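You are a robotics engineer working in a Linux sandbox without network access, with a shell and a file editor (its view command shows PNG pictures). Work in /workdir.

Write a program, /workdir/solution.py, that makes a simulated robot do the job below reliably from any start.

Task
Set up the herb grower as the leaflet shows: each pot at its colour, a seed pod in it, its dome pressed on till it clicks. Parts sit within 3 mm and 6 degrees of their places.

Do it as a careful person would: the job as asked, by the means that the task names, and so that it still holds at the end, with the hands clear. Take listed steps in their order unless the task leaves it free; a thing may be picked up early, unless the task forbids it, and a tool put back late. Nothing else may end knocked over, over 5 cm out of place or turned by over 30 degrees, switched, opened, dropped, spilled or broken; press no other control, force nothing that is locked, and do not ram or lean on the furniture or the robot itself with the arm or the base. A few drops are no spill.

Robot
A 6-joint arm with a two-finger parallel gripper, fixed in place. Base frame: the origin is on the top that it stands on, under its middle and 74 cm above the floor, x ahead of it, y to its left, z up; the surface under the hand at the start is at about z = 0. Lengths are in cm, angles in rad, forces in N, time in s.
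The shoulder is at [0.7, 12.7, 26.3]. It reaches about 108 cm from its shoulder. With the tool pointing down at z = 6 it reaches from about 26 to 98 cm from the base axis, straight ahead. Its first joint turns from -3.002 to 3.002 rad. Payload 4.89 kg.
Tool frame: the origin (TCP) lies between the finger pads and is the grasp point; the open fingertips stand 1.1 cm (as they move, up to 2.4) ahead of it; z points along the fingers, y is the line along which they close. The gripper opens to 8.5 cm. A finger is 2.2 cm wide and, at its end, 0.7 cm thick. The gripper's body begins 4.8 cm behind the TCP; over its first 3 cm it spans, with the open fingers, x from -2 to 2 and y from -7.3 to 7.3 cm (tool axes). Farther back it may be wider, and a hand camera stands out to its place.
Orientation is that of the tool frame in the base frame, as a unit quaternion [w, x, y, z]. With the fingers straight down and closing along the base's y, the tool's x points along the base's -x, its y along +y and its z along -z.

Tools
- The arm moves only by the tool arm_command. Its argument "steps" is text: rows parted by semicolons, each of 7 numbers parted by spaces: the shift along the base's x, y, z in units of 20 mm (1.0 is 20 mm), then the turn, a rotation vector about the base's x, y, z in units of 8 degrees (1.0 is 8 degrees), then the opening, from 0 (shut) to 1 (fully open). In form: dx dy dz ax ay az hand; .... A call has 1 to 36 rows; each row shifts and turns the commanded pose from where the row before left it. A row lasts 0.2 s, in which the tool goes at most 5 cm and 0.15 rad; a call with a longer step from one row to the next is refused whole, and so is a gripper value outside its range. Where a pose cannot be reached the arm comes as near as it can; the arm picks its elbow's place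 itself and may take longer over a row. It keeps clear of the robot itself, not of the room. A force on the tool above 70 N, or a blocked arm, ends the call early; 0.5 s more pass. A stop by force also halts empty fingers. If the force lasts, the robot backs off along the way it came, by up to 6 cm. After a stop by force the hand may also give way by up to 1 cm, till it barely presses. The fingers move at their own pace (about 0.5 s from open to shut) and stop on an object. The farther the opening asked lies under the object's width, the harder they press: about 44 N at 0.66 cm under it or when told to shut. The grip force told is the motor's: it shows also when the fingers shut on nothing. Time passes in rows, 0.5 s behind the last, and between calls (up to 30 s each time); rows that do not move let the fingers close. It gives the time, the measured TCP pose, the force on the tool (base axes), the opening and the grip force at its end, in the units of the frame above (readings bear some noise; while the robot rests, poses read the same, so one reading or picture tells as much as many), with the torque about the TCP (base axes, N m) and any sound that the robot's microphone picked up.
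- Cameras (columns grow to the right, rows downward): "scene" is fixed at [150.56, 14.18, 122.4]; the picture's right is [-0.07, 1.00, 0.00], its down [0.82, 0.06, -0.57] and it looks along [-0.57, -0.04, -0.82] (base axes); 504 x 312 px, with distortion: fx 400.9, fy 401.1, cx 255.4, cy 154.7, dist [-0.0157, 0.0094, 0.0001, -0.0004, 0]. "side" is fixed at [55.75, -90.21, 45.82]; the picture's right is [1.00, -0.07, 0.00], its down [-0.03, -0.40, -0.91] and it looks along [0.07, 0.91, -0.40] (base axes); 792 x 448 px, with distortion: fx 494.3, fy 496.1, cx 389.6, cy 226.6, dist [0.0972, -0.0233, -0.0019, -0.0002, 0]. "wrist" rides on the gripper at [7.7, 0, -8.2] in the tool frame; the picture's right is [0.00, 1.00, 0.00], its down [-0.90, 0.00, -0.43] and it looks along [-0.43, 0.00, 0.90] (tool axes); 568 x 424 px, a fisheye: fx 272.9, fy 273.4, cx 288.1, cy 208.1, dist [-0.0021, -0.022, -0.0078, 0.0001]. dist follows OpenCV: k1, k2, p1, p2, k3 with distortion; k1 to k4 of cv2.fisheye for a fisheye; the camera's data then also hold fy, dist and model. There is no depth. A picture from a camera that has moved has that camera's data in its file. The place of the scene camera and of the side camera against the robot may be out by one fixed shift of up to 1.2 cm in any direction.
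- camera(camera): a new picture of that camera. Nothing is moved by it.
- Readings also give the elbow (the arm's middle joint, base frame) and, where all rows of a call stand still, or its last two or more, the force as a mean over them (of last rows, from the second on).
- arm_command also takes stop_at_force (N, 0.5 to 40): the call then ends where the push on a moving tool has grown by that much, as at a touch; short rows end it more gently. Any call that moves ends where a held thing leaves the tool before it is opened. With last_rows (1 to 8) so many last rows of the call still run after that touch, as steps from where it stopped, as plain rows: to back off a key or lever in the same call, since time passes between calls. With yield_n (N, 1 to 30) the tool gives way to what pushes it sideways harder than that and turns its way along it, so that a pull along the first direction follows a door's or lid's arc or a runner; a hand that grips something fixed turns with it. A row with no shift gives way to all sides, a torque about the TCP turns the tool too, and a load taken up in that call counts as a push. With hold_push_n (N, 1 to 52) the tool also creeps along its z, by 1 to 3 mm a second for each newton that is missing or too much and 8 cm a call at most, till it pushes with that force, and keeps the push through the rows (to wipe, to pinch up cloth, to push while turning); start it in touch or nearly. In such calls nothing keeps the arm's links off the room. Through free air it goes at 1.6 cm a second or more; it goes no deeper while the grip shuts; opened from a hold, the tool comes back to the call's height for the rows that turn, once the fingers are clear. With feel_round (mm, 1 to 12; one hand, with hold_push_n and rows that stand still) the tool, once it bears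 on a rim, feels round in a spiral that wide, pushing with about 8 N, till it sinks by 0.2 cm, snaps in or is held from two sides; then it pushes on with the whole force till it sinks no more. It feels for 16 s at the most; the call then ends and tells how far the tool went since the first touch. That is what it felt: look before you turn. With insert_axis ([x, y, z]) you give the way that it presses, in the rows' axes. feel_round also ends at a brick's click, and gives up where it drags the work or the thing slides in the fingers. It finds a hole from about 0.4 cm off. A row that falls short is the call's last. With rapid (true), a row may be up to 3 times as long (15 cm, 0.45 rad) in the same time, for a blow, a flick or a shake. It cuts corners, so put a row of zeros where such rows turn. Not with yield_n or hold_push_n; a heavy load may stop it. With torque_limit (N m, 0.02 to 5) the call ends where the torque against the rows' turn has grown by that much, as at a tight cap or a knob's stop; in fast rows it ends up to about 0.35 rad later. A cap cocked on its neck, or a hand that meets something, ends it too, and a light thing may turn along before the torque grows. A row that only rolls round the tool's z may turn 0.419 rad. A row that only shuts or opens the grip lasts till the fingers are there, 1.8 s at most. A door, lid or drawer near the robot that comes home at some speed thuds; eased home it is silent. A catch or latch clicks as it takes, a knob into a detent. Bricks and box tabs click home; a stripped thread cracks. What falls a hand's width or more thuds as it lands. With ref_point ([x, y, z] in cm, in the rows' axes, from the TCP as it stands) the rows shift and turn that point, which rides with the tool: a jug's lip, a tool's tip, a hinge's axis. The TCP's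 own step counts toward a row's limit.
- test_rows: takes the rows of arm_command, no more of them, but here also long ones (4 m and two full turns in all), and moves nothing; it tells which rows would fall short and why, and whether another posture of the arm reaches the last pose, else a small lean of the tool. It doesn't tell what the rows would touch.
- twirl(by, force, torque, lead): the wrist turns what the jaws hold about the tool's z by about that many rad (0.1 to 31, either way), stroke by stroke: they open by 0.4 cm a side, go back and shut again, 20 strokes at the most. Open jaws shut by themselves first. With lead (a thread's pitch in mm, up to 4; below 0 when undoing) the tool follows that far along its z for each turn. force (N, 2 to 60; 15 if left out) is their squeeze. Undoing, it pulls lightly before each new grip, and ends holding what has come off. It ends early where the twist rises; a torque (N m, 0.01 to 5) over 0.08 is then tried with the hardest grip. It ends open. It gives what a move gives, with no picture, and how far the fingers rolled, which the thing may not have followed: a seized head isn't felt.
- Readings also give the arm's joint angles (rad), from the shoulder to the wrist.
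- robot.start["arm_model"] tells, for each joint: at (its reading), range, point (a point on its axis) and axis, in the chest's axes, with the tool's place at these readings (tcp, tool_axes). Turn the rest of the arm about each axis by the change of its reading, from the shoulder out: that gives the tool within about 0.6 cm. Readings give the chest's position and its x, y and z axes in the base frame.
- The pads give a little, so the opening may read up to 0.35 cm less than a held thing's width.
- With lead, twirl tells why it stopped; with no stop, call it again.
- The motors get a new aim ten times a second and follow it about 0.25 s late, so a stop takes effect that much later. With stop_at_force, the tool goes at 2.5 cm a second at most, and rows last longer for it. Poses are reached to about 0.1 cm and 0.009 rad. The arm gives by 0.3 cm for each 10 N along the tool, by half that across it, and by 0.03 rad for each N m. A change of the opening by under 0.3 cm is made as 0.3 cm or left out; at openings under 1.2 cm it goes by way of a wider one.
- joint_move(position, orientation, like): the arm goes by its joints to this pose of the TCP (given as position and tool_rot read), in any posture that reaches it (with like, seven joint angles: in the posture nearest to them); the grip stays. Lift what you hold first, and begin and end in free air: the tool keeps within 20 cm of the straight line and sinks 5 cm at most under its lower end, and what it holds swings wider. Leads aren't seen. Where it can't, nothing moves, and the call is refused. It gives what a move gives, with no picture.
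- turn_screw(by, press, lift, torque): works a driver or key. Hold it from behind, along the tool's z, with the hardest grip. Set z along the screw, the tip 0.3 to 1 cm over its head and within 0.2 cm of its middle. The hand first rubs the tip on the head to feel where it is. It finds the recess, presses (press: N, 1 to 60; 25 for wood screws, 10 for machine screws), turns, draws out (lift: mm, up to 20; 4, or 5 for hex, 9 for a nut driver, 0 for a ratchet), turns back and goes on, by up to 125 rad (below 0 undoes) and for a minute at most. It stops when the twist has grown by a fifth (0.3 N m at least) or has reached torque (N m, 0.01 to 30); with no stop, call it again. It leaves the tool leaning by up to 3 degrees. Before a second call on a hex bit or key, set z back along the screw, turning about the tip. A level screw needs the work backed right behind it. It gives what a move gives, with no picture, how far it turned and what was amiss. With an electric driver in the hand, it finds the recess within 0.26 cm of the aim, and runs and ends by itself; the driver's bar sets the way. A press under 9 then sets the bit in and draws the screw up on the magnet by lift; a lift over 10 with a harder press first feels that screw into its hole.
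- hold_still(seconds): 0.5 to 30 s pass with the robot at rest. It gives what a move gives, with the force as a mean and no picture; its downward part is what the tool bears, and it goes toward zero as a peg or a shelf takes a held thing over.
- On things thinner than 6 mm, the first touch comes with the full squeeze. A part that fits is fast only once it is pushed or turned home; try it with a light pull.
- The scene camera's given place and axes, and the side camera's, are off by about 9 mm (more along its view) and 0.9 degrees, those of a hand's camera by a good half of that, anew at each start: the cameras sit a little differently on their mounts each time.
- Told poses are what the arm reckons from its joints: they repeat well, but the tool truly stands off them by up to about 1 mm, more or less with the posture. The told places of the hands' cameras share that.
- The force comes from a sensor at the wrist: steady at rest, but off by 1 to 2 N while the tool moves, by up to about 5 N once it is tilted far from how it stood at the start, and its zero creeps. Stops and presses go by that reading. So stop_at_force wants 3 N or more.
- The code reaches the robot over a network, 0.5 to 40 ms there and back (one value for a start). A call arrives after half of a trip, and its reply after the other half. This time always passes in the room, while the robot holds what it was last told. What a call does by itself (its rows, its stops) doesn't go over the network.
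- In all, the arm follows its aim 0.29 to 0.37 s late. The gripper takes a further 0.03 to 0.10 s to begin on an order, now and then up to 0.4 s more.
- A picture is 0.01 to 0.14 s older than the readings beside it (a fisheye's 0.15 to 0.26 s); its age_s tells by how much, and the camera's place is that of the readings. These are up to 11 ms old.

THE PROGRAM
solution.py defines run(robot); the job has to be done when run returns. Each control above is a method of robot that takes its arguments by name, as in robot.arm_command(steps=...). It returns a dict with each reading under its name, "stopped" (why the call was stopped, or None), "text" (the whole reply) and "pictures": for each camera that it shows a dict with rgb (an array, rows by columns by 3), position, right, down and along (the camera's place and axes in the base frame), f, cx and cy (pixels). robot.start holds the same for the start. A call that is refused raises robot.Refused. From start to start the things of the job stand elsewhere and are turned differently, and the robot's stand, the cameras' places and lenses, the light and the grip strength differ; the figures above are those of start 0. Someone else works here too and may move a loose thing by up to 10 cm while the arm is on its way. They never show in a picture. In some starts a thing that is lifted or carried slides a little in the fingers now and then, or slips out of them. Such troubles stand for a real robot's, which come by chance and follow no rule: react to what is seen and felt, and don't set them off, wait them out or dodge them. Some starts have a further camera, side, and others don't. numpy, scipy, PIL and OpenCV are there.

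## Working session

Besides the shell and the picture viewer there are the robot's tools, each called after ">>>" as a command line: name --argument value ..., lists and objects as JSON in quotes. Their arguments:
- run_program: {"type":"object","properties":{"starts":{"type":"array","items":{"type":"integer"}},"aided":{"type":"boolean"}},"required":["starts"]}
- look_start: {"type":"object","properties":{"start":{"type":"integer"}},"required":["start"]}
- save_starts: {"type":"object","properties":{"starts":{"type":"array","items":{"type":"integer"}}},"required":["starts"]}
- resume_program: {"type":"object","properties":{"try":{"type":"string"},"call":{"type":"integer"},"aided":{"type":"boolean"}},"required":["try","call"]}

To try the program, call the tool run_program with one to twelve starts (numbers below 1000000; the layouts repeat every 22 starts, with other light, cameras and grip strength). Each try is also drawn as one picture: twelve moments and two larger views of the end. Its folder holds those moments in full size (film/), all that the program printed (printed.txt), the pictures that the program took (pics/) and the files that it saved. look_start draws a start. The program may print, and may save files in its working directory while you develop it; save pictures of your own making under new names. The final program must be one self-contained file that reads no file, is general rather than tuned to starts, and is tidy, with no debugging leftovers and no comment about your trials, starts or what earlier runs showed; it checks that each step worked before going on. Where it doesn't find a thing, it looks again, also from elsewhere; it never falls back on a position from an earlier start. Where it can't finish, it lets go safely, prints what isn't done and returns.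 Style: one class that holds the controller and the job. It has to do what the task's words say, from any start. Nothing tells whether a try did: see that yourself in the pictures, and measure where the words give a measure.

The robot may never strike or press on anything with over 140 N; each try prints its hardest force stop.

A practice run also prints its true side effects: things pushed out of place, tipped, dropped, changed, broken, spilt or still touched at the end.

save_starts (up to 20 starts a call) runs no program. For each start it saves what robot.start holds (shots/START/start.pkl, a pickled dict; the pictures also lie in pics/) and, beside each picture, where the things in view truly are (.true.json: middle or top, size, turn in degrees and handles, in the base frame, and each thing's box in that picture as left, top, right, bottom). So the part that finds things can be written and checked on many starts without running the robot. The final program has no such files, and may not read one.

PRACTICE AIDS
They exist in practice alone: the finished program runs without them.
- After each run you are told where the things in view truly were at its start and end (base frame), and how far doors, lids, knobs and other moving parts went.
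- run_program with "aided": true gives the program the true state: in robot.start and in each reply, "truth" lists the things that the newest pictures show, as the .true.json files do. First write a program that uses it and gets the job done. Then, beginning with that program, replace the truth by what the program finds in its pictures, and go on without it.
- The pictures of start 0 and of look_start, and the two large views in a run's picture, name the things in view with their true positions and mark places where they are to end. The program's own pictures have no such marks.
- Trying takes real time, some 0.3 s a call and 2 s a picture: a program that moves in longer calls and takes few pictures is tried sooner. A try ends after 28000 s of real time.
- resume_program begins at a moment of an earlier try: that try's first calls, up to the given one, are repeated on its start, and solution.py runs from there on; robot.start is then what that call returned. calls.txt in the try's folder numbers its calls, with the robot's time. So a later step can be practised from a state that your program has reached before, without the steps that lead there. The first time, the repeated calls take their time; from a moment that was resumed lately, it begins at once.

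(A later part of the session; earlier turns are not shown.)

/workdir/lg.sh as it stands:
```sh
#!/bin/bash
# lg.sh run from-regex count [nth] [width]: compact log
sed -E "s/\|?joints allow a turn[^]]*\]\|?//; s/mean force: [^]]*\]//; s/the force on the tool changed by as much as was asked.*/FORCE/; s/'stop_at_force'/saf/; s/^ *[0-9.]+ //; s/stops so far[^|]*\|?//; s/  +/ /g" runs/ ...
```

>>> run_program --starts '[353,356,360,362,363,364,365,366,368,369,371,373]' --aided true

```text
start 353: the program ran to its end; ended at 1874 s after 983 calls; force stops 0; side effects: none; picture: runs/022_start353/film.png
truly, at the start (base frame, cm): herb grower base middle [44.7, -1.0, 3.5], turned -41.0 degrees; bamboo deck middle [77.1, 7.0, 2.0], turned 130.0 degrees; water gauge middle [83.4, 30.0, 5.4], turned -140.0 degrees; green net pot middle [36.1, -27.7, 3.4], turned -136.0 degrees; peat seed pod middle [28.4, -30.5, 3.5], turned 147.0 degrees; purple net pot middle [49.6, -28.0, 2.6], turned 139.0 degrees; peat seed pod middle [45.3, -49.3, 2.7], turned 134.0 degrees; yellow net pot middle [30.6, -22.0, 3.4], turned -136.0 degrees; peat seed pod middle [20.1, -21.1, 1.4], turned 40.0 degrees; red net pot middle [45.3, -38.5, 3.4], turned 14.0 degrees; peat seed pod middle [35.7, -39.4, 3.5], turned -136.0 degrees; lamp post middle [95.4, 15.9, 2.4], turned 40.0 degrees; grow lamp middle [89.2, 8.4, 3.4], turned -49.0 degrees; seedling dome middle [24.0, -39.6, 2.5], turned -136.0 degrees; seedling dome middle [37.6, -53.7, 2.5], turned 114.0 degrees; seedling dome middle [18.4, -33.9, 2.5], turned -136.0 degrees
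truly, at the end (base frame, cm): herb grower base middle [44.7, -1.0, 3.5], turned -41.0 degrees; bamboo deck middle [43.6, -2.1, 6.6], turned -41.0 degrees; water gauge middle [52.3, -10.7, 6.6], turned 141.0 degrees; green net pot middle [36.3, 5.4, 6.0], turned -112.0 degrees; peat seed pod middle [40.6, 1.3, 6.5], turned 169.0 degrees; purple net pot middle [40.8, 1.3, 6.0], turned -161.0 degrees; peat seed pod middle [45.5, -2.4, 6.5], turned 109.0 degrees; yellow net pot middle [45.4, -2.4, 6.0], turned -111.0 degrees; peat seed pod middle [49.8, -6.3, 6.5], turned -176.0 degrees; red net pot middle [49.9, -6.4, 6.0], turned 17.0 degrees; peat seed pod middle [36.3, 5.3, 6.5], turned -100.0 degrees; lamp post middle [47.6, 2.3, 13.5], turned 49.0 degrees; grow lamp middle [45.4, -0.2, 22.2], turned -41.0 degrees; seedling dome middle [49.9, -6.4, 9.0], turned -74.0 degrees; seedling dome middle [36.3, 5.4, 9.0], turned 141.0 degrees; seedling dome middle [45.4, -2.4, 9.0], turned -100.0 degrees
The herb grower is set up.

start 356: the program ran to its end; ended at 1441 s after 762 calls; force stops 0; side effects: none; picture: runs/022_start356/film.png
truly, at the start (base frame, cm): herb grower base middle [52.8, 5.8, 3.5], turned -64.0 degrees; bamboo deck middle [87.8, 18.7, 2.0], turned 137.0 degrees; water gauge middle [91.4, 42.3, 5.4], turned -133.0 degrees; green net pot middle [49.5, -15.4, 3.4], turned 106.0 degrees; peat seed pod middle [43.8, -19.4, 3.5], turned -36.0 degrees; purple net pot middle [64.6, -18.8, 2.6], turned 8.0 degrees; peat seed pod middle [55.1, -37.3, 3.5], turned -64.0 degrees; yellow net pot middle [42.4, -9.9, 3.4], turned -135.0 degrees; peat seed pod middle [34.5, -16.5, 3.5], turned -177.0 degrees; red net pot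 middle [57.1, -24.2, 3.4], turned 31.0 degrees; peat seed pod middle [50.5, -29.0, 3.5], turned 37.0 degrees; lamp post middle [104.9, 29.7, 2.4], turned 47.0 degrees; grow lamp middle [92.8, 29.9, 3.4], turned -41.0 degrees; seedling dome middle [36.1, -27.6, 2.5], turned -135.0 degrees; seedling dome middle [48.7, -44.8, 2.2], turned -26.0 degrees; seedling dome middle [30.4, -21.9, 2.5], turned -135.0 degrees
truly, at the end (base frame, cm): herb grower base middle [52.8, 5.8, 3.5], turned -64.0 degrees; bamboo deck middle [51.5, 5.1, 6.6], turned -64.0 degrees; water gauge middle [56.1, -6.3, 6.6], turned 104.0 degrees; green net pot middle [47.5, 14.8, 6.0], turned -172.0 degrees; peat seed pod middle [52.8, 4.2, 6.5], turned -4.0 degrees; purple net pot middle [50.2, 9.4, 6.0], turned 30.0 degrees; peat seed pod middle [47.4, 14.9, 6.5], turned 22.0 degrees; yellow net pot middle [52.8, 4.1, 6.0], turned -109.0 degrees; peat seed pod middle [55.5, -1.1, 6.5], turned -135.0 degrees; red net pot middle [55.5, -1.3, 6.0], turned 13.0 degrees; peat seed pod middle [50.2, 9.6, 6.5], turned 73.0 degrees; lamp post middle [56.8, 7.7, 13.5], turned -64.0 degrees; grow lamp middle [53.8, 6.3, 22.2], turned -64.0 degrees; seedling dome middle [50.2, 9.4, 9.0], turned -124.0 degrees; seedling dome middle [55.5, -1.3, 9.0], turned 54.0 degrees; seedling dome middle [52.8, 4.1, 9.0], turned -168.0 degrees
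The herb grower is set up.

start 360: the program ran to its end; ended at 1200 s after 646 calls; force stops 0; side effects: none; picture: runs/022_start360/film.png
truly, at the start (base frame, cm): herb grower base middle [49.7, 2.5, 3.5], turned -51.0 degrees; bamboo deck middle [83.3, 13.4, 2.0], turned 140.0 degrees; water gauge middle [85.6, 37.1, 5.4], turned -130.0 degrees; green net pot middle [42.6, -20.3, 3.4], turned 76.0 degrees; peat seed pod middle [38.5, -25.1, 3.5], turned -135.0 degrees; purple net pot middle [59.3, -28.1, 3.4], turned -25.0 degrees; peat seed pod middle [52.3, -39.2, 3.5], turned -111.0 degrees; yellow net pot middle [38.9, -13.4, 3.4], turned -135.0 degrees; peat seed pod middle [20.2, -14.1, 2.7], turned -58.0 degrees; red net pot middle [51.7, -22.7, 3.4], turned 22.0 degrees; peat seed pod middle [47.7, -29.8, 3.5], turned -46.0 degrees; lamp post middle [99.8, 25.2, 2.4], turned 50.0 degrees; grow lamp middle [90.7, 22.2, 3.4], turned -40.0 degrees; seedling dome middle [32.5, -31.1, 2.5], turned -135.0 degrees; seedling dome middle [44.6, -43.7, 2.5], turned -78.0 degrees; seedling dome middle [26.8, -22.4, 2.5], turned -145.0 degrees
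truly, at the end (base frame, cm): herb grower base middle [49.7, 2.5, 3.5], turned -51.0 degrees; bamboo deck middle [48.6, 1.5, 6.6], turned -51.0 degrees; water gauge middle [55.7, -8.4, 6.6], turned -165.0 degrees; green net pot middle [42.5, 10.1, 6.0], turned 143.0 degrees; peat seed pod middle [42.5, 10.0, 6.5], turned -55.0 degrees; purple net pot middle [46.4, 5.6, 6.0], turned 14.0 degrees; peat seed pod middle [46.3, 5.5, 6.5], turned -51.0 degrees; yellow net pot middle [50.2, 0.8, 6.0], turned -143.0 degrees; peat seed pod middle [54.0, -3.9, 6.5], turned -35.0 degrees; red net pot middle [53.9, -3.8, 6.0], turned 45.0 degrees; peat seed pod middle [50.2, 0.6, 6.5], turned -38.0 degrees; lamp post middle [53.1, 5.3, 13.5], turned 39.0 degrees; grow lamp middle [50.6, 3.2, 22.2], turned -51.0 degrees; seedling dome middle [42.5, 10.1, 9.0], turned -51.0 degrees; seedling dome middle [50.2, 0.8, 9.0], turned -53.0 degrees; seedling dome middle [53.9, -3.8, 9.0], turned -128.0 degrees
The herb grower is set up.

start 362: the program ran to its end; ended at 2528 s after 1261 calls; force stops 0; side effects: none; picture: runs/022_start362/film.png
truly, at the start (base frame, cm): herb grower base middle [52.3, 5.7, 3.5], turned 45.0 degrees; bamboo deck middle [86.8, 15.2, 2.0], turned 140.0 degrees; water gauge middle [89.3, 39.0, 5.4], turned -130.0 degrees; green net pot middle [45.7, -18.8, 3.4], turned 142.0 degrees; peat seed pod middle [36.9, -27.9, 3.5], turned 92.0 degrees; purple net pot middle [61.0, -22.2, 2.6], turned -96.0 degrees; peat seed pod middle [50.1, -38.3, 3.5], turned -176.0 degrees; yellow net pot middle [38.8, -14.1, 3.4], turned -140.0 degrees; peat seed pod middle [32.3, -16.0, 3.5], turned -1.0 degrees; red net pot middle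 [52.3, -29.7, 3.4], turned 40.0 degrees; peat seed pod middle [44.8, -30.1, 3.5], turned 32.0 degrees; lamp post middle [103.4, 27.0, 2.4], turned 50.0 degrees; grow lamp middle [94.3, 24.0, 3.4], turned -40.0 degrees; seedling dome middle [31.0, -31.2, 2.5], turned -140.0 degrees; seedling dome middle [47.7, -45.7, 2.2], turned 34.0 degrees; seedling dome middle [25.8, -25.1, 2.5], turned -140.0 degrees
truly, at the end (base frame, cm): herb grower base middle [52.3, 5.7, 3.5], turned 45.0 degrees; bamboo deck middle [53.4, 4.7, 6.6], turned 45.0 degrees; water gauge middle [62.6, 12.7, 6.6], turned -146.0 degrees; green net pot middle [45.5, -2.2, 6.0], turned 179.0 degrees; peat seed pod middle [49.8, 2.0, 6.5], turned 118.0 degrees; purple net pot middle [49.7, 2.0, 6.0], turned -80.0 degrees; peat seed pod middle [45.4, -2.2, 6.5], turned -137.0 degrees; yellow net pot middle [54.0, 6.2, 6.0], turned -165.0 degrees; peat seed pod middle [53.9, 6.1, 6.5], turned 61.0 degrees; red net pot middle [58.2, 10.5, 6.0], turned -37.0 degrees; peat seed pod middle [13.7, 2.7, 1.4], turned 146.0 degrees; lamp post middle [49.2, 8.8, 13.5], turned -45.0 degrees; grow lamp middle [51.5, 6.4, 22.2], turned 45.0 degrees; seedling dome middle [54.0, 6.2, 9.0], turned -45.0 degrees; seedling dome middle [45.5, -2.2, 9.0], turned 80.0 degrees; seedling dome middle [58.2, 10.5, 9.0], turned -30.0 degrees
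FAILED pod no pod was found
The herb grower is set up.

start 363: the program ran to its end; ended at 1687 s after 886 calls; force stops 0; side effects: none; picture: runs/022_start363/film.png
truly, at the start (base frame, cm): herb grower base middle [48.8, 2.1, 3.5], turned 45.0 degrees; bamboo deck middle [82.6, 10.0, 2.0], turned 140.0 degrees; water gauge middle [85.0, 33.7, 5.4], turned -130.0 degrees; green net pot middle [39.6, -22.2, 3.4], turned -132.0 degrees; peat seed pod middle [34.0, -28.6, 3.5], turned -132.0 degrees; purple net pot middle [56.0, -34.1, 3.4], turned 35.0 degrees; peat seed pod middle [48.7, -38.8, 3.5], turned 15.0 degrees; yellow net pot middle [37.0, -14.7, 3.4], turned 59.0 degrees; peat seed pod middle [25.8, -21.4, 3.5], turned -112.0 degrees; red net pot middle [45.6, -27.6, 3.4], turned -132.0 degrees; peat seed pod middle [42.3, -35.1, 3.5], turned 96.0 degrees; lamp post middle [99.2, 21.8, 2.4], turned 50.0 degrees; grow lamp middle [90.1, 18.8, 3.4], turned -40.0 degrees; seedling dome middle [28.3, -34.9, 2.5], turned -132.0 degrees; seedling dome middle [34.0, -57.4, 1.7], turned -133.0 degrees; seedling dome middle [22.3, -29.6, 2.5], turned -132.0 degrees
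truly, at the end (base frame, cm): herb grower base middle [48.8, 2.1, 3.5], turned 45.0 degrees; bamboo deck middle [49.8, 1.1, 6.6], turned 45.0 degrees; water gauge middle [59.0, 9.1, 6.6], turned 163.0 degrees; green net pot middle [41.9, -5.8, 6.0], turned -148.0 degrees; peat seed pod middle [46.0, -1.7, 6.5], turned -99.0 degrees; purple net pot middle [46.0, -1.6, 6.0], turned -26.0 degrees; peat seed pod middle [54.5, 7.0, 6.5], turned 95.0 degrees; yellow net pot middle [50.2, 2.6, 6.0], turned 59.0 degrees; peat seed pod middle [50.1, 2.7, 6.5], turned -30.0 degrees; red net pot middle [54.4, 7.0, 6.0], turned -107.0 degrees; peat seed pod middle [42.0, -5.8, 6.5], turned 105.0 degrees; lamp post middle [45.7, 5.3, 13.5], turned 45.0 degrees; grow lamp middle [48.0, 2.9, 22.2], turned 45.0 degrees; seedling dome middle [46.0, -1.6, 9.0], turned -163.0 degrees; seedling dome middle [41.9, -5.8, 9.0], turned -78.0 degrees; seedling dome middle [54.4, 7.0, 9.0], turned -39.0 degrees
The herb grower is set up.

start 364: the program ran to its end; ended at 3011 s after 1500 calls; force stops 0; side effects: none; picture: runs/022_start364/film.png
truly, at the start (base frame, cm): herb grower base middle [49.0, -0.1, 3.5], turned 42.0 degrees; bamboo deck middle [79.6, 11.4, 2.0], turned 133.0 degrees; water gauge middle [84.8, 34.7, 5.4], turned -137.0 degrees; green net pot middle [40.3, -23.8, 3.4], turned 27.0 degrees; peat seed pod middle [36.3, -30.8, 3.5], turned 87.0 degrees; purple net pot middle [62.4, -23.5, 2.6], turned 95.0 degrees; peat seed pod middle [46.3, -39.9, 3.5], turned -135.0 degrees; yellow net pot middle [35.4, -17.0, 3.4], turned -135.0 degrees; peat seed pod middle [27.0, -21.5, 3.5], turned -175.0 degrees; red net pot middle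 [49.1, -31.2, 3.4], turned -41.0 degrees; peat seed pod middle [40.7, -34.3, 3.5], turned -135.0 degrees; lamp post middle [97.4, 21.2, 2.4], turned 43.0 degrees; grow lamp middle [88.0, 19.3, 3.4], turned -47.0 degrees; seedling dome middle [29.0, -34.6, 2.5], turned -135.0 degrees; seedling dome middle [45.5, -50.3, 2.1], turned 85.0 degrees; seedling dome middle [23.3, -29.0, 2.5], turned -135.0 degrees
truly, at the end (base frame, cm): herb grower base middle [48.2, -0.2, 3.5], turned 42.0 degrees; bamboo deck middle [49.2, -1.2, 6.6], turned 42.0 degrees; water gauge middle [58.7, 6.4, 6.6], turned 73.0 degrees; green net pot middle [40.8, -7.8, 6.0], turned 13.0 degrees; peat seed pod middle [45.3, -3.8, 6.5], turned 120.0 degrees; purple net pot middle [45.3, -3.6, 6.0], turned 134.0 degrees; peat seed pod middle [54.1, 4.4, 6.5], turned 160.0 degrees; yellow net pot middle [49.8, 0.4, 6.0], turned 162.0 degrees; peat seed pod middle [49.9, 0.3, 6.5], turned -159.0 degrees; red net pot middle [54.1, 4.4, 6.0], turned 25.0 degrees; peat seed pod middle [40.9, -7.7, 6.5], turned -92.0 degrees; lamp post middle [45.1, 3.2, 13.5], turned 42.0 degrees; grow lamp middle [70.4, -8.7, 1.8], turned -135.0 degrees; seedling dome middle [40.8, -7.8, 9.0], turned -144.0 degrees; seedling dome middle [45.3, -3.6, 9.0], turned 51.0 degrees; seedling dome middle [49.8, 0.4, 9.0], turned -162.0 degrees
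^^^^^^^^^^^^^^^^^^^^^^^^^^^^^^^^^^^^^^^^^^^^^^
  File "solution.py", line 1042, in follow
    reply = self.robot.arm_command(steps=";".join(rows[first:first + 36]), **options)
  File "solution.py", line 1693, in call
    if _state['call'] > _state.get('limit', 1300): raise KeyError('call limit')
                                                   ^^^^^^^^^^^^^^^^^^^^^^^^^^^^
KeyError: 'call limit'

start 365: the program ran to its end; ended at 999 s after 444 calls; force stops 0; side effects: none; picture: runs/022_start365/film.png
truly, at the start (base frame, cm): herb grower base middle [48.7, 0.9, 3.5], turned 45.0 degrees; bamboo deck middle [80.7, 16.1, 2.0], turned 119.0 degrees; water gauge middle [91.5, 37.4, 5.4], turned -151.0 degrees; green net pot middle [41.0, -22.6, 3.4], turned -135.0 degrees; peat seed pod middle [35.0, -28.6, 3.5], turned -135.0 degrees; purple net pot middle [54.9, -23.5, 2.6], turned -53.0 degrees; peat seed pod middle [48.4, -46.9, 2.7], turned -29.0 degrees; yellow net pot middle [35.4, -17.0, 3.4], turned -135.0 degrees; peat seed pod middle [24.8, -16.4, 1.4], turned -131.0 degrees; red net pot middle [47.9, -34.7, 3.4], turned -123.0 degrees; peat seed pod middle [38.5, -33.5, 3.5], turned 90.0 degrees; lamp post middle [100.4, 21.1, 2.4], turned 29.0 degrees; grow lamp middle [90.8, 21.6, 3.4], turned -61.0 degrees; seedling dome middle [29.0, -34.6, 2.5], turned -135.0 degrees; seedling dome middle [31.6, -50.0, 1.7], turned 149.0 degrees; seedling dome middle [23.9, -28.3, 2.5], turned -56.0 degrees
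truly, at the end (base frame, cm): herb grower base middle [58.1, -2.7, 3.5], turned 45.0 degrees; bamboo deck middle [62.8, -1.6, 7.4], turned 60.0 degrees; water gauge middle [91.5, 37.4, 5.4], turned -151.0 degrees; green net pot middle [41.0, -22.6, 3.4], turned -135.0 degrees; peat seed pod middle [35.0, -28.6, 3.5], turned -135.0 degrees; purple net pot middle [54.9, -23.5, 2.6], turned -53.0 degrees; peat seed pod middle [48.4, -46.9, 2.7], turned -29.0 degrees; yellow net pot middle [35.4, -17.0, 3.4], turned -135.0 degrees; peat seed pod middle [24.8, -16.4, 1.4], turned -131.0 degrees; red net pot middle [47.9, -34.7, 3.4], turned -123.0 degrees; peat seed pod middle [38.5, -33.5, 3.5], turned 90.0 degrees; lamp post middle [100.4, 21.1, 2.4], turned 29.0 degrees; grow lamp middle [90.8, 21.6, 3.4], turned -61.0 degrees; seedling dome middle [29.0, -34.6, 2.5], turned -135.0 degrees; seedling dome middle [31.6, -50.0, 1.7], turned 149.0 degrees; seedling dome middle [23.9, -28.3, 2.5], turned -56.0 degrees
FAILED deck the deck could not be fitted
Stopped: the deck could not be fitted. Not fitted: deck, lamp, post, green pot, purple pot, yellow pot, red pot, pod, pod, pod, pod, dome, dome, dome, dome, gauge.

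start 366: the program ran to its end; ended at 1385 s after 697 calls; force stops 0; side effects: none; picture: runs/022_start366/film.png
truly, at the start (base frame, cm): herb grower base middle [47.9, -1.9, 3.5], turned 40.0 degrees; bamboo deck middle [77.9, 9.3, 2.0], turned 130.0 degrees; water gauge middle [84.4, 32.2, 5.4], turned -140.0 degrees; green net pot middle [36.0, -27.2, 3.4], turned -133.0 degrees; peat seed pod middle [29.0, -30.6, 3.5], turned -155.0 degrees; purple net pot middle [49.5, -35.7, 3.4], turned -13.0 degrees; peat seed pod middle [45.4, -42.1, 3.5], turned 7.0 degrees; yellow net pot middle [32.0, -15.2, 3.4], turned -174.0 degrees; peat seed pod middle [22.1, -23.1, 3.5], turned 74.0 degrees; red net pot middle [42.3, -31.8, 3.4], turned -139.0 degrees; peat seed pod middle [34.5, -34.8, 3.5], turned 146.0 degrees; lamp post middle [96.2, 18.0, 2.4], turned 40.0 degrees; grow lamp middle [86.8, 16.7, 3.4], turned -50.0 degrees; seedling dome middle [24.2, -37.0, 2.5], turned -139.0 degrees; seedling dome middle [38.5, -48.9, 2.5], turned -107.0 degrees; seedling dome middle [16.3, -27.4, 2.5], turned 169.0 degrees
truly, at the end (base frame, cm): herb grower base middle [47.9, -1.9, 3.5], turned 40.0 degrees; bamboo deck middle [48.8, -3.1, 6.6], turned 40.0 degrees; water gauge middle [58.7, 4.2, 6.6], turned -83.0 degrees; green net pot middle [40.4, -9.3, 6.0], turned -144.0 degrees; peat seed pod middle [49.3, -1.6, 6.5], turned -92.0 degrees; purple net pot middle [44.9, -5.4, 6.0], turned 58.0 degrees; peat seed pod middle [40.4, -9.4, 6.5], turned 14.0 degrees; yellow net pot middle [49.4, -1.5, 6.0], turned -103.0 degrees; peat seed pod middle [54.0, 2.4, 6.5], turned 108.0 degrees; red net pot middle [54.0, 2.3, 6.0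], turned -79.0 degrees; peat seed pod middle [44.8, -5.5, 6.5], turned -167.0 degrees; lamp post middle [45.0, 1.4, 13.5], turned 40.0 degrees; grow lamp middle [47.1, -1.1, 22.2], turned 40.0 degrees; seedling dome middle [44.9, -5.4, 9.0], turned -128.0 degrees; seedling dome middle [40.4, -9.3, 9.0], turned -67.0 degrees; seedling dome middle [54.0, 2.3, 9.0], turned -111.0 degrees
The herb grower is set up.

start 368: the program ran to its end; ended at 1211 s after 653 calls; force stops 0; side effects: none; picture: runs/022_start368/film.png
truly, at the start (base frame, cm): herb grower base middle [48.9, 3.2, 3.5], turned -30.0 degrees; bamboo deck middle [74.6, 11.2, 2.0], turned 129.0 degrees; water gauge middle [81.4, 34.1, 5.4], turned -141.0 degrees; green net pot middle [40.5, -21.7, 3.4], turned -133.0 degrees; peat seed pod middle [34.2, -30.0, 3.5], turned -95.0 degrees; purple net pot middle [53.2, -29.6, 3.4], turned -144.0 degrees; peat seed pod middle [48.9, -46.8, 2.7], turned 159.0 degrees; yellow net pot middle [35.5, -12.1, 3.4], turned 8.0 degrees; peat seed pod middle [25.9, -19.9, 3.5], turned 27.0 degrees; red net pot middle [47.1, -25.8, 3.4], turned 135.0 degrees; peat seed pod middle [41.0, -36.9, 3.5], turned 145.0 degrees; lamp post middle [93.1, 19.7, 2.4], turned 39.0 degrees; grow lamp middle [83.6, 18.5, 3.4], turned -51.0 degrees; seedling dome middle [28.7, -34.0, 2.5], turned -133.0 degrees; seedling dome middle [39.2, -49.4, 2.5], turned -178.0 degrees; seedling dome middle [22.9, -28.5, 2.5], turned -133.0 degrees
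truly, at the end (base frame, cm): herb grower base middle [48.9, 3.2, 3.5], turned -30.0 degrees; bamboo deck middle [48.1, 1.9, 6.6], turned -30.0 degrees; water gauge middle [58.3, -4.9, 6.6], turned -175.0 degrees; green net pot middle [39.4, 7.9, 6.0], turned -108.0 degrees; peat seed pod middle [39.3, 7.9, 6.5], turned -58.0 degrees; purple net pot middle [44.7, 4.9, 6.0], turned -134.0 degrees; peat seed pod middle [44.6, 4.9, 6.5], turned -144.0 degrees; yellow net pot middle [49.7, 1.9, 6.0], turned 15.0 degrees; peat seed pod middle [49.6, 1.9, 6.5], turned 17.0 degrees; red net pot middle [55.0, -1.1, 6.0], turned 150.0 degrees; peat seed pod middle [54.9, -1.0, 6.5], turned 105.0 degrees; lamp post middle [69.2, 6.7, 0.8], turned 45.0 degrees; grow lamp middle [83.5, 18.7, 3.4], turned -51.0 degrees; seedling dome middle [49.7, 1.9, 9.0], turned -44.0 degrees; seedling dome middle [39.4, 7.9, 9.0], turned -139.0 degrees; seedling dome middle [55.0, -1.1, 9.0], turned -148.0 degrees
FAILED post the post could not be fitted
The herb grower is set up.

start 369: the program ran to its end; ended at 2024 s after 1074 calls; force stops 0; side effects: none; picture: runs/022_start369/film.png
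truly, at the start (base frame, cm): herb grower base middle [56.3, 7.6, 3.5], turned 41.0 degrees; bamboo deck middle [88.8, 21.7, 2.0], turned 141.0 degrees; water gauge middle [90.9, 45.5, 5.4], turned -129.0 degrees; green net pot middle [48.7, -14.1, 3.4], turned -39.0 degrees; peat seed pod middle [42.1, -21.6, 3.5], turned -135.0 degrees; purple net pot middle [66.0, -17.0, 2.6], turned 66.0 degrees; peat seed pod middle [57.8, -36.9, 2.7], turned 42.0 degrees; yellow net pot middle [42.4, -9.9, 3.4], turned -135.0 degrees; peat seed pod middle [29.6, -11.8, 1.4], turned -117.0 degrees; red net pot middle [53.7, -21.2, 3.4], turned -135.0 degrees; peat seed pod middle [48.4, -24.9, 3.5], turned -177.0 degrees; lamp post middle [105.1, 33.7, 2.4], turned 51.0 degrees; grow lamp middle [96.1, 30.6, 3.4], turned -39.0 degrees; seedling dome middle [36.1, -27.6, 2.5], turned -135.0 degrees; seedling dome middle [51.8, -40.7, 2.5], turned 88.0 degrees; seedling dome middle [27.4, -21.8, 2.5], turned 101.0 degrees
truly, at the end (base frame, cm): herb grower base middle [56.3, 7.6, 3.5], turned 41.0 degrees; bamboo deck middle [57.3, 6.5, 6.6], turned 41.0 degrees; water gauge middle [67.2, 13.8, 6.6], turned 4.0 degrees; green net pot middle [48.8, 0.3, 6.0], turned 63.0 degrees; peat seed pod middle [53.4, 4.2, 6.5], turned -97.0 degrees; purple net pot middle [53.3, 4.1, 6.0], turned 132.0 degrees; peat seed pod middle [57.8, 8.0, 6.5], turned 67.0 degrees; yellow net pot middle [57.8, 8.0, 6.0], turned -140.0 degrees; peat seed pod middle [62.4, 11.9, 6.5], turned 43.0 degrees; red net pot middle [62.5, 11.9, 6.0], turned -79.0 degrees; peat seed pod middle [48.7, 0.4, 6.5], turned -123.0 degrees; lamp post middle [53.5, 10.9, 13.5], turned 41.0 degrees; grow lamp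 middle [55.6, 8.4, 22.2], turned 41.0 degrees; seedling dome middle [48.8, 0.3, 9.0], turned -97.0 degrees; seedling dome middle [53.3, 4.1, 9.0], turned -162.0 degrees; seedling dome middle [62.5, 11.9, 9.0], turned 173.0 degrees
The herb grower is set up.

start 371: the program ran to its end; ended at 1725 s after 910 calls; force stops 0; side effects: none; picture: runs/022_start371/film.png
truly, at the start (base frame, cm): herb grower base middle [57.7, 7.9, 3.5], turned 50.0 degrees; bamboo deck middle [89.6, 19.7, 2.0], turned 138.0 degrees; water gauge middle [92.8, 43.4, 5.4], turned -132.0 degrees; green net pot middle [47.4, -15.0, 3.4], turned -136.0 degrees; peat seed pod middle [41.2, -20.9, 3.5], turned -136.0 degrees; purple net pot middle [66.5, -21.1, 2.6], turned -48.0 degrees; peat seed pod middle [53.7, -34.9, 3.5], turned 162.0 degrees; yellow net pot middle [44.7, -8.3, 3.4], turned -61.0 degrees; peat seed pod middle [32.9, -5.9, 1.4], turned 38.0 degrees; red net pot middle [54.6, -20.5, 3.4], turned 79.0 degrees; peat seed pod middle [43.5, -25.9, 3.5], turned 10.0 degrees; lamp post middle [106.5, 31.0, 2.4], turned 48.0 degrees; grow lamp middle [97.3, 28.3, 3.4], turned -42.0 degrees; seedling dome middle [35.1, -26.8, 2.5], turned -136.0 degrees; seedling dome middle [47.4, -44.0, 2.3], turned 135.0 degrees; seedling dome middle [29.6, -21.0, 2.5], turned -136.0 degrees
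truly, at the end (base frame, cm): herb grower base middle [57.7, 7.9, 3.5], turned 50.0 degrees; bamboo deck middle [58.7, 6.9, 6.6], turned 50.0 degrees; water gauge middle [67.2, 15.7, 6.6], turned -116.0 degrees; green net pot middle [51.3, -0.6, 6.0], turned -101.0 degrees; peat seed pod middle [59.1, 8.6, 6.5], turned -14.0 degrees; purple net pot middle [55.1, 4.0, 6.0], turned -1.0 degrees; peat seed pod middle [54.9, 4.0, 6.5], turned -174.0 degrees; yellow net pot middle [59.1, 8.6, 6.0], turned -27.0 degrees; peat seed pod middle [63.0, 13.1, 6.5], turned 139.0 degrees; red net pot middle [62.8, 13.1, 6.0], turned -146.0 degrees; peat seed pod middle [51.3, -0.4, 6.5], turned 34.0 degrees; lamp post middle [54.3, 10.7, 13.5], turned 140.0 degrees; grow lamp middle [56.8, 8.7, 22.2], turned 50.0 degrees; seedling dome middle [51.3, -0.6, 9.0], turned -102.0 degrees; seedling dome middle [62.8, 13.1, 9.0], turned -167.0 degrees; seedling dome middle [59.1, 8.6, 9.0], turned -87.0 degrees
The herb grower is set up.

start 373: the program ran to its end; ended at 1674 s after 855 calls; force stops 0; side effects: none; picture: runs/022_start373/film.png
truly, at the start (base frame, cm): herb grower base middle [50.1, 0.9, 3.5], turned 41.0 degrees; bamboo deck middle [80.9, 12.7, 2.0], turned 134.0 degrees; water gauge middle [85.7, 36.1, 5.4], turned -136.0 degrees; green net pot middle [45.6, -25.4, 3.4], turned 167.0 degrees; peat seed pod middle [32.3, -27.9, 3.5], turned 83.0 degrees; purple net pot middle [66.1, -22.8, 2.6], turned -22.0 degrees; peat seed pod middle [55.5, -41.6, 2.7], turned -88.0 degrees; yellow net pot middle [35.4, -17.0, 3.4], turned -135.0 degrees; peat seed pod middle [29.9, -20.7, 3.5], turned -50.0 degrees; red net pot middle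 [49.2, -34.6, 3.4], turned -148.0 degrees; peat seed pod middle [39.5, -33.7, 3.5], turned 110.0 degrees; lamp post middle [98.5, 22.8, 2.4], turned 44.0 degrees; grow lamp middle [89.2, 20.7, 3.4], turned -46.0 degrees; seedling dome middle [30.3, -34.9, 2.5], turned 123.0 degrees; seedling dome middle [41.5, -52.5, 2.2], turned -172.0 degrees; seedling dome middle [21.8, -30.3, 2.5], turned 117.0 degrees
truly, at the end (base frame, cm): herb grower base middle [50.1, 0.9, 3.5], turned 41.0 degrees; bamboo deck middle [51.1, -0.2, 6.6], turned 41.0 degrees; water gauge middle [60.9, 7.2, 6.6], turned 167.0 degrees; green net pot middle [42.6, -6.4, 6.0], turned -155.0 degrees; peat seed pod middle [51.7, 1.4, 6.5], turned 177.0 degrees; purple net pot middle [47.2, -2.5, 6.0], turned -11.0 degrees; peat seed pod middle [42.4, -6.4, 6.5], turned -31.0 degrees; yellow net pot middle [51.7, 1.4, 6.0], turned -125.0 degrees; peat seed pod middle [56.2, 5.4, 6.5], turned 13.0 degrees; red net pot middle [56.3, 5.3, 6.0], turned 102.0 degrees; peat seed pod middle [47.1, -2.6, 6.5], turned 147.0 degrees; lamp post middle [47.2, 4.2, 13.5], turned 41.0 degrees; grow lamp middle [49.4, 1.8, 22.2], turned 41.0 degrees; seedling dome middle [47.2, -2.5, 9.0], turned 146.0 degrees; seedling dome middle [56.3, 5.3, 9.0], turned -95.0 degrees; seedling dome middle [51.7, 1.4, 9.0], turned -90.0 degrees
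The herb grower is set up.
```

```bash
cd /workdir; for r in $(ls runs | grep ^022); do echo -n "${r: -3}: "; grep -cE "DROP" runs/$r/log.txt | tr '\n' ' '; grep -c SHIFT runs/$r/log.txt | tr '\n' ' '; done; echo; ./lg.sh 022_start365 '>> install deck' 600 1 165 | grep -v "^c[0-9]* \. .*gap [0-9.]* [0-9.]* *$\|note rough\|search\|lose ->\|spot\|note held\|note seat " | head -48
```

```text
353: 9 2 356: 5 2 360: 7 0 362: 8 1 363: 10 1 364: 17 4 365: 1 0 366: 5 3 368: 7 0 369: 12 4 371: 8 0 373: 8 0 
c40 >> install deck base<48.71 0.92 -0.00 tilt0.0 yaw45.0> (0,-1.50,6.20)
c40 >> take plan(deck<80.66 16.15 1.65 tilt0.0 yaw118.7> c-2.56 lean0 <80.68 14.45 3.74 tilt180.0 yaw-151.3>)
c43 track deck<80.68 16.19 1.63 tilt0.1 yaw118.7> (pic14) -> True TRUE[80.7, 16.1, 2.0] y119.0 t0 err[-0.02 0.08 0.03]
c46 track deck<80.68 16.20 1.64 tilt0.0 yaw118.7> (pic14,pic15) -> True TRUE[80.7, 16.1, 2.0] y119.0 t0 err[-0.02 0.09 0.04]
c50 DROP deck 19 of 36 bottom 10.97
c51 insert -> False 
c55 note seated fit0.09<50.12 -0.35 6.20 tilt2.6 yaw45.0> <49.77 -0.14 6.20 tilt0.0 yaw45.0> 0.05
c61 note seated fit0.13<50.37 -0.70 6.22 tilt1.3 yaw45.2> <49.77 -0.14 6.20 tilt0.0 yaw45.0> 0.07
c61 >> lose deck<50.37 -0.70 6.22 tilt1.3 yaw45.2>
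c79 note close deck<62.75 -1.33 6.99 tilt0.3 yaw59.5> 0.82 (0.82,0.44,0.03)
c79 seated deck<50.37 -0.70 6.22 tilt1.3 yaw45.2> deck -> False TRUE[62.7, -1.4, 7.4] y59.0 t0 err[-12.33 0.69 -0.78]
c79 >> take plan(deck<62.75 -1.33 6.99 tilt0.3 yaw59.5> c-2.04 lean0 <61.29 -2.22 9.07 tilt179.7 yaw-30.5>)
c82 track deck<62.70 -1.36 7.01 tilt0.1 yaw59.6> (pic25) -> True TRUE[62.7, -1.4, 7.4] y59.0 t0 err[0.00 0.03 0.01]
c85 track deck<62.69 -1.36 7.01 tilt0.1 yaw59.5> (pic25,pic26) -> True TRUE[62.7, -1.4, 7.4] y59.0 t0 err[-0.01 0.04 0.01]
c91 track_held pic27 (0,0.40,0.80,1.30,..7) -> None TRUE[49.8, -0.2, 12.4] y45.0 t0 err[-0.08 0.06 0.03] in_hand<0.75 -1.51 2.06 tilt180.0 yaw-90.1>
c91 note base fit0.27<48.82 1.11 -0.00 tilt0.0 yaw45.2>
c92 insert -> False 
c92 >> find_base
c103 find_base -> None 
c107 track_held pic31 (0,0.40,0.80,1.30,..7) -> None TRUE[49.9, -0.2, 12.4] y45.0 t0 err[-0.11 0.07 0.01] in_hand<0.74 -1.50 2.05 tilt179.9 yaw-90.0>
c107 note base fit0.25<48.65 0.96 -0.00 tilt0.0 yaw45.3>
c108 insert -> False 
c109 >> lay_down (R,R,R,R,..7)
c111 . 22 {saf: 4} [61.24 -2.29 9.07] F [-1.30 -0.30 -0.10] gap 2.55 24.80 stopped in row 20: FORCE
c113 >> lose deck<62.64 -1.36 7.03 tilt0.2 yaw59.7>
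c131 note close deck<62.74 -1.36 7.02 tilt0.4 yaw59.7> 0.82 (0.82,0.45,0.01)
c131 lay_down -> None 
c131 >> take plan(deck<62.74 -1.36 7.02 tilt0.4 yaw59.7> c-2.04 lean0 <61.28 -2.25 9.10 tilt179.6 yaw-30.3>)
c134 track deck<62.66 -1.37 7.02 tilt0.1 yaw59.8> (pic38) -> True TRUE[62.7, -1.4, 7.4] y60.0 t0 err[-0.04 0.03 0.02]
c137 track deck<62.66 -1.37 7.02 tilt0.1 yaw59.7> (pic38,pic39) -> True TRUE[62.7, -1.4, 7.4] y60.0 t0 err[-0.04 0.03 0.02]
c143 track_held pic40 (0,0.40,0.80,1.30,..7) -> None TRUE[49.8, -0.1, 12.3] y45.0 t0 err[-0.02 0.04 0.03] in_hand<0.76 -1.51 2.05 tilt179.8 yaw-90.0>
c143 note base fit0.27<48.68 0.98 -0.00 tilt0.0 yaw45.2>
c144 insert -> False 
c144 >> find_base
c155 find_base -> None 
c159 track_held pic44 (0,0.40,0.80,1.30,..7) -> None TRUE[49.7, -0.2, 12.4] y45.0 t0 err[-0.06 0.01 0.02] in_hand<0.79 -1.48 2.01 tilt179.7 yaw-90.0>
c159 note base fit0.27<48.85 1.09 -0.00 tilt0.0 yaw45.2>
c160 insert -> False 
c161 >> lay_down (R,R,R,R,..7)
c163 . 21 {saf: 4} [61.21 -2.29 9.04] F [-1.60 -0.50 0.30] gap 2.55 22.60 stopped in row 18: FORCE
c165 >> lose deck<62.65 -1.41 7.03 tilt0.1 yaw59.7>
c183 note close deck<62.75 -1.35 6.97 tilt0.3 yaw59.7> 0.82 (0.82,0.43,0.05)
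c183 lay_down -> None 
c183 >> take plan(deck<62.75 -1.35 6.97 tilt0.3 yaw59.7> c-2.04 lean0 <61.29 -2.24 9.05 tilt179.7 yaw-30.3>)
c186 track deck<62.69 -1.40 7.01 tilt0.1 yaw59.7> (pic51) -> True TRUE[62.7, -1.4, 7.4] y60.0 t0 err[-0.01 0.00 0.01]
c189 track deck<62.67 -1.39 7.03 tilt0.1 yaw59.7> (pic51,pic52) -> True TRUE[62.7, -1.4, 7.4] y60.0 t0 err[-0.03 0.01 0.03]
c195 track_held pic53 (0,0.40,0.80,1.30,..7) -> None TRUE[49.8, -0.2, 12.3] y45.0 t0 err[-0.02 0.12 0.04] in_hand<0.73 -1.49 2.06 tilt179.9 yaw-90.1>
c195 note base fit0.26<48.66 0.96 -0.00 tilt0.0 yaw45.2>
```

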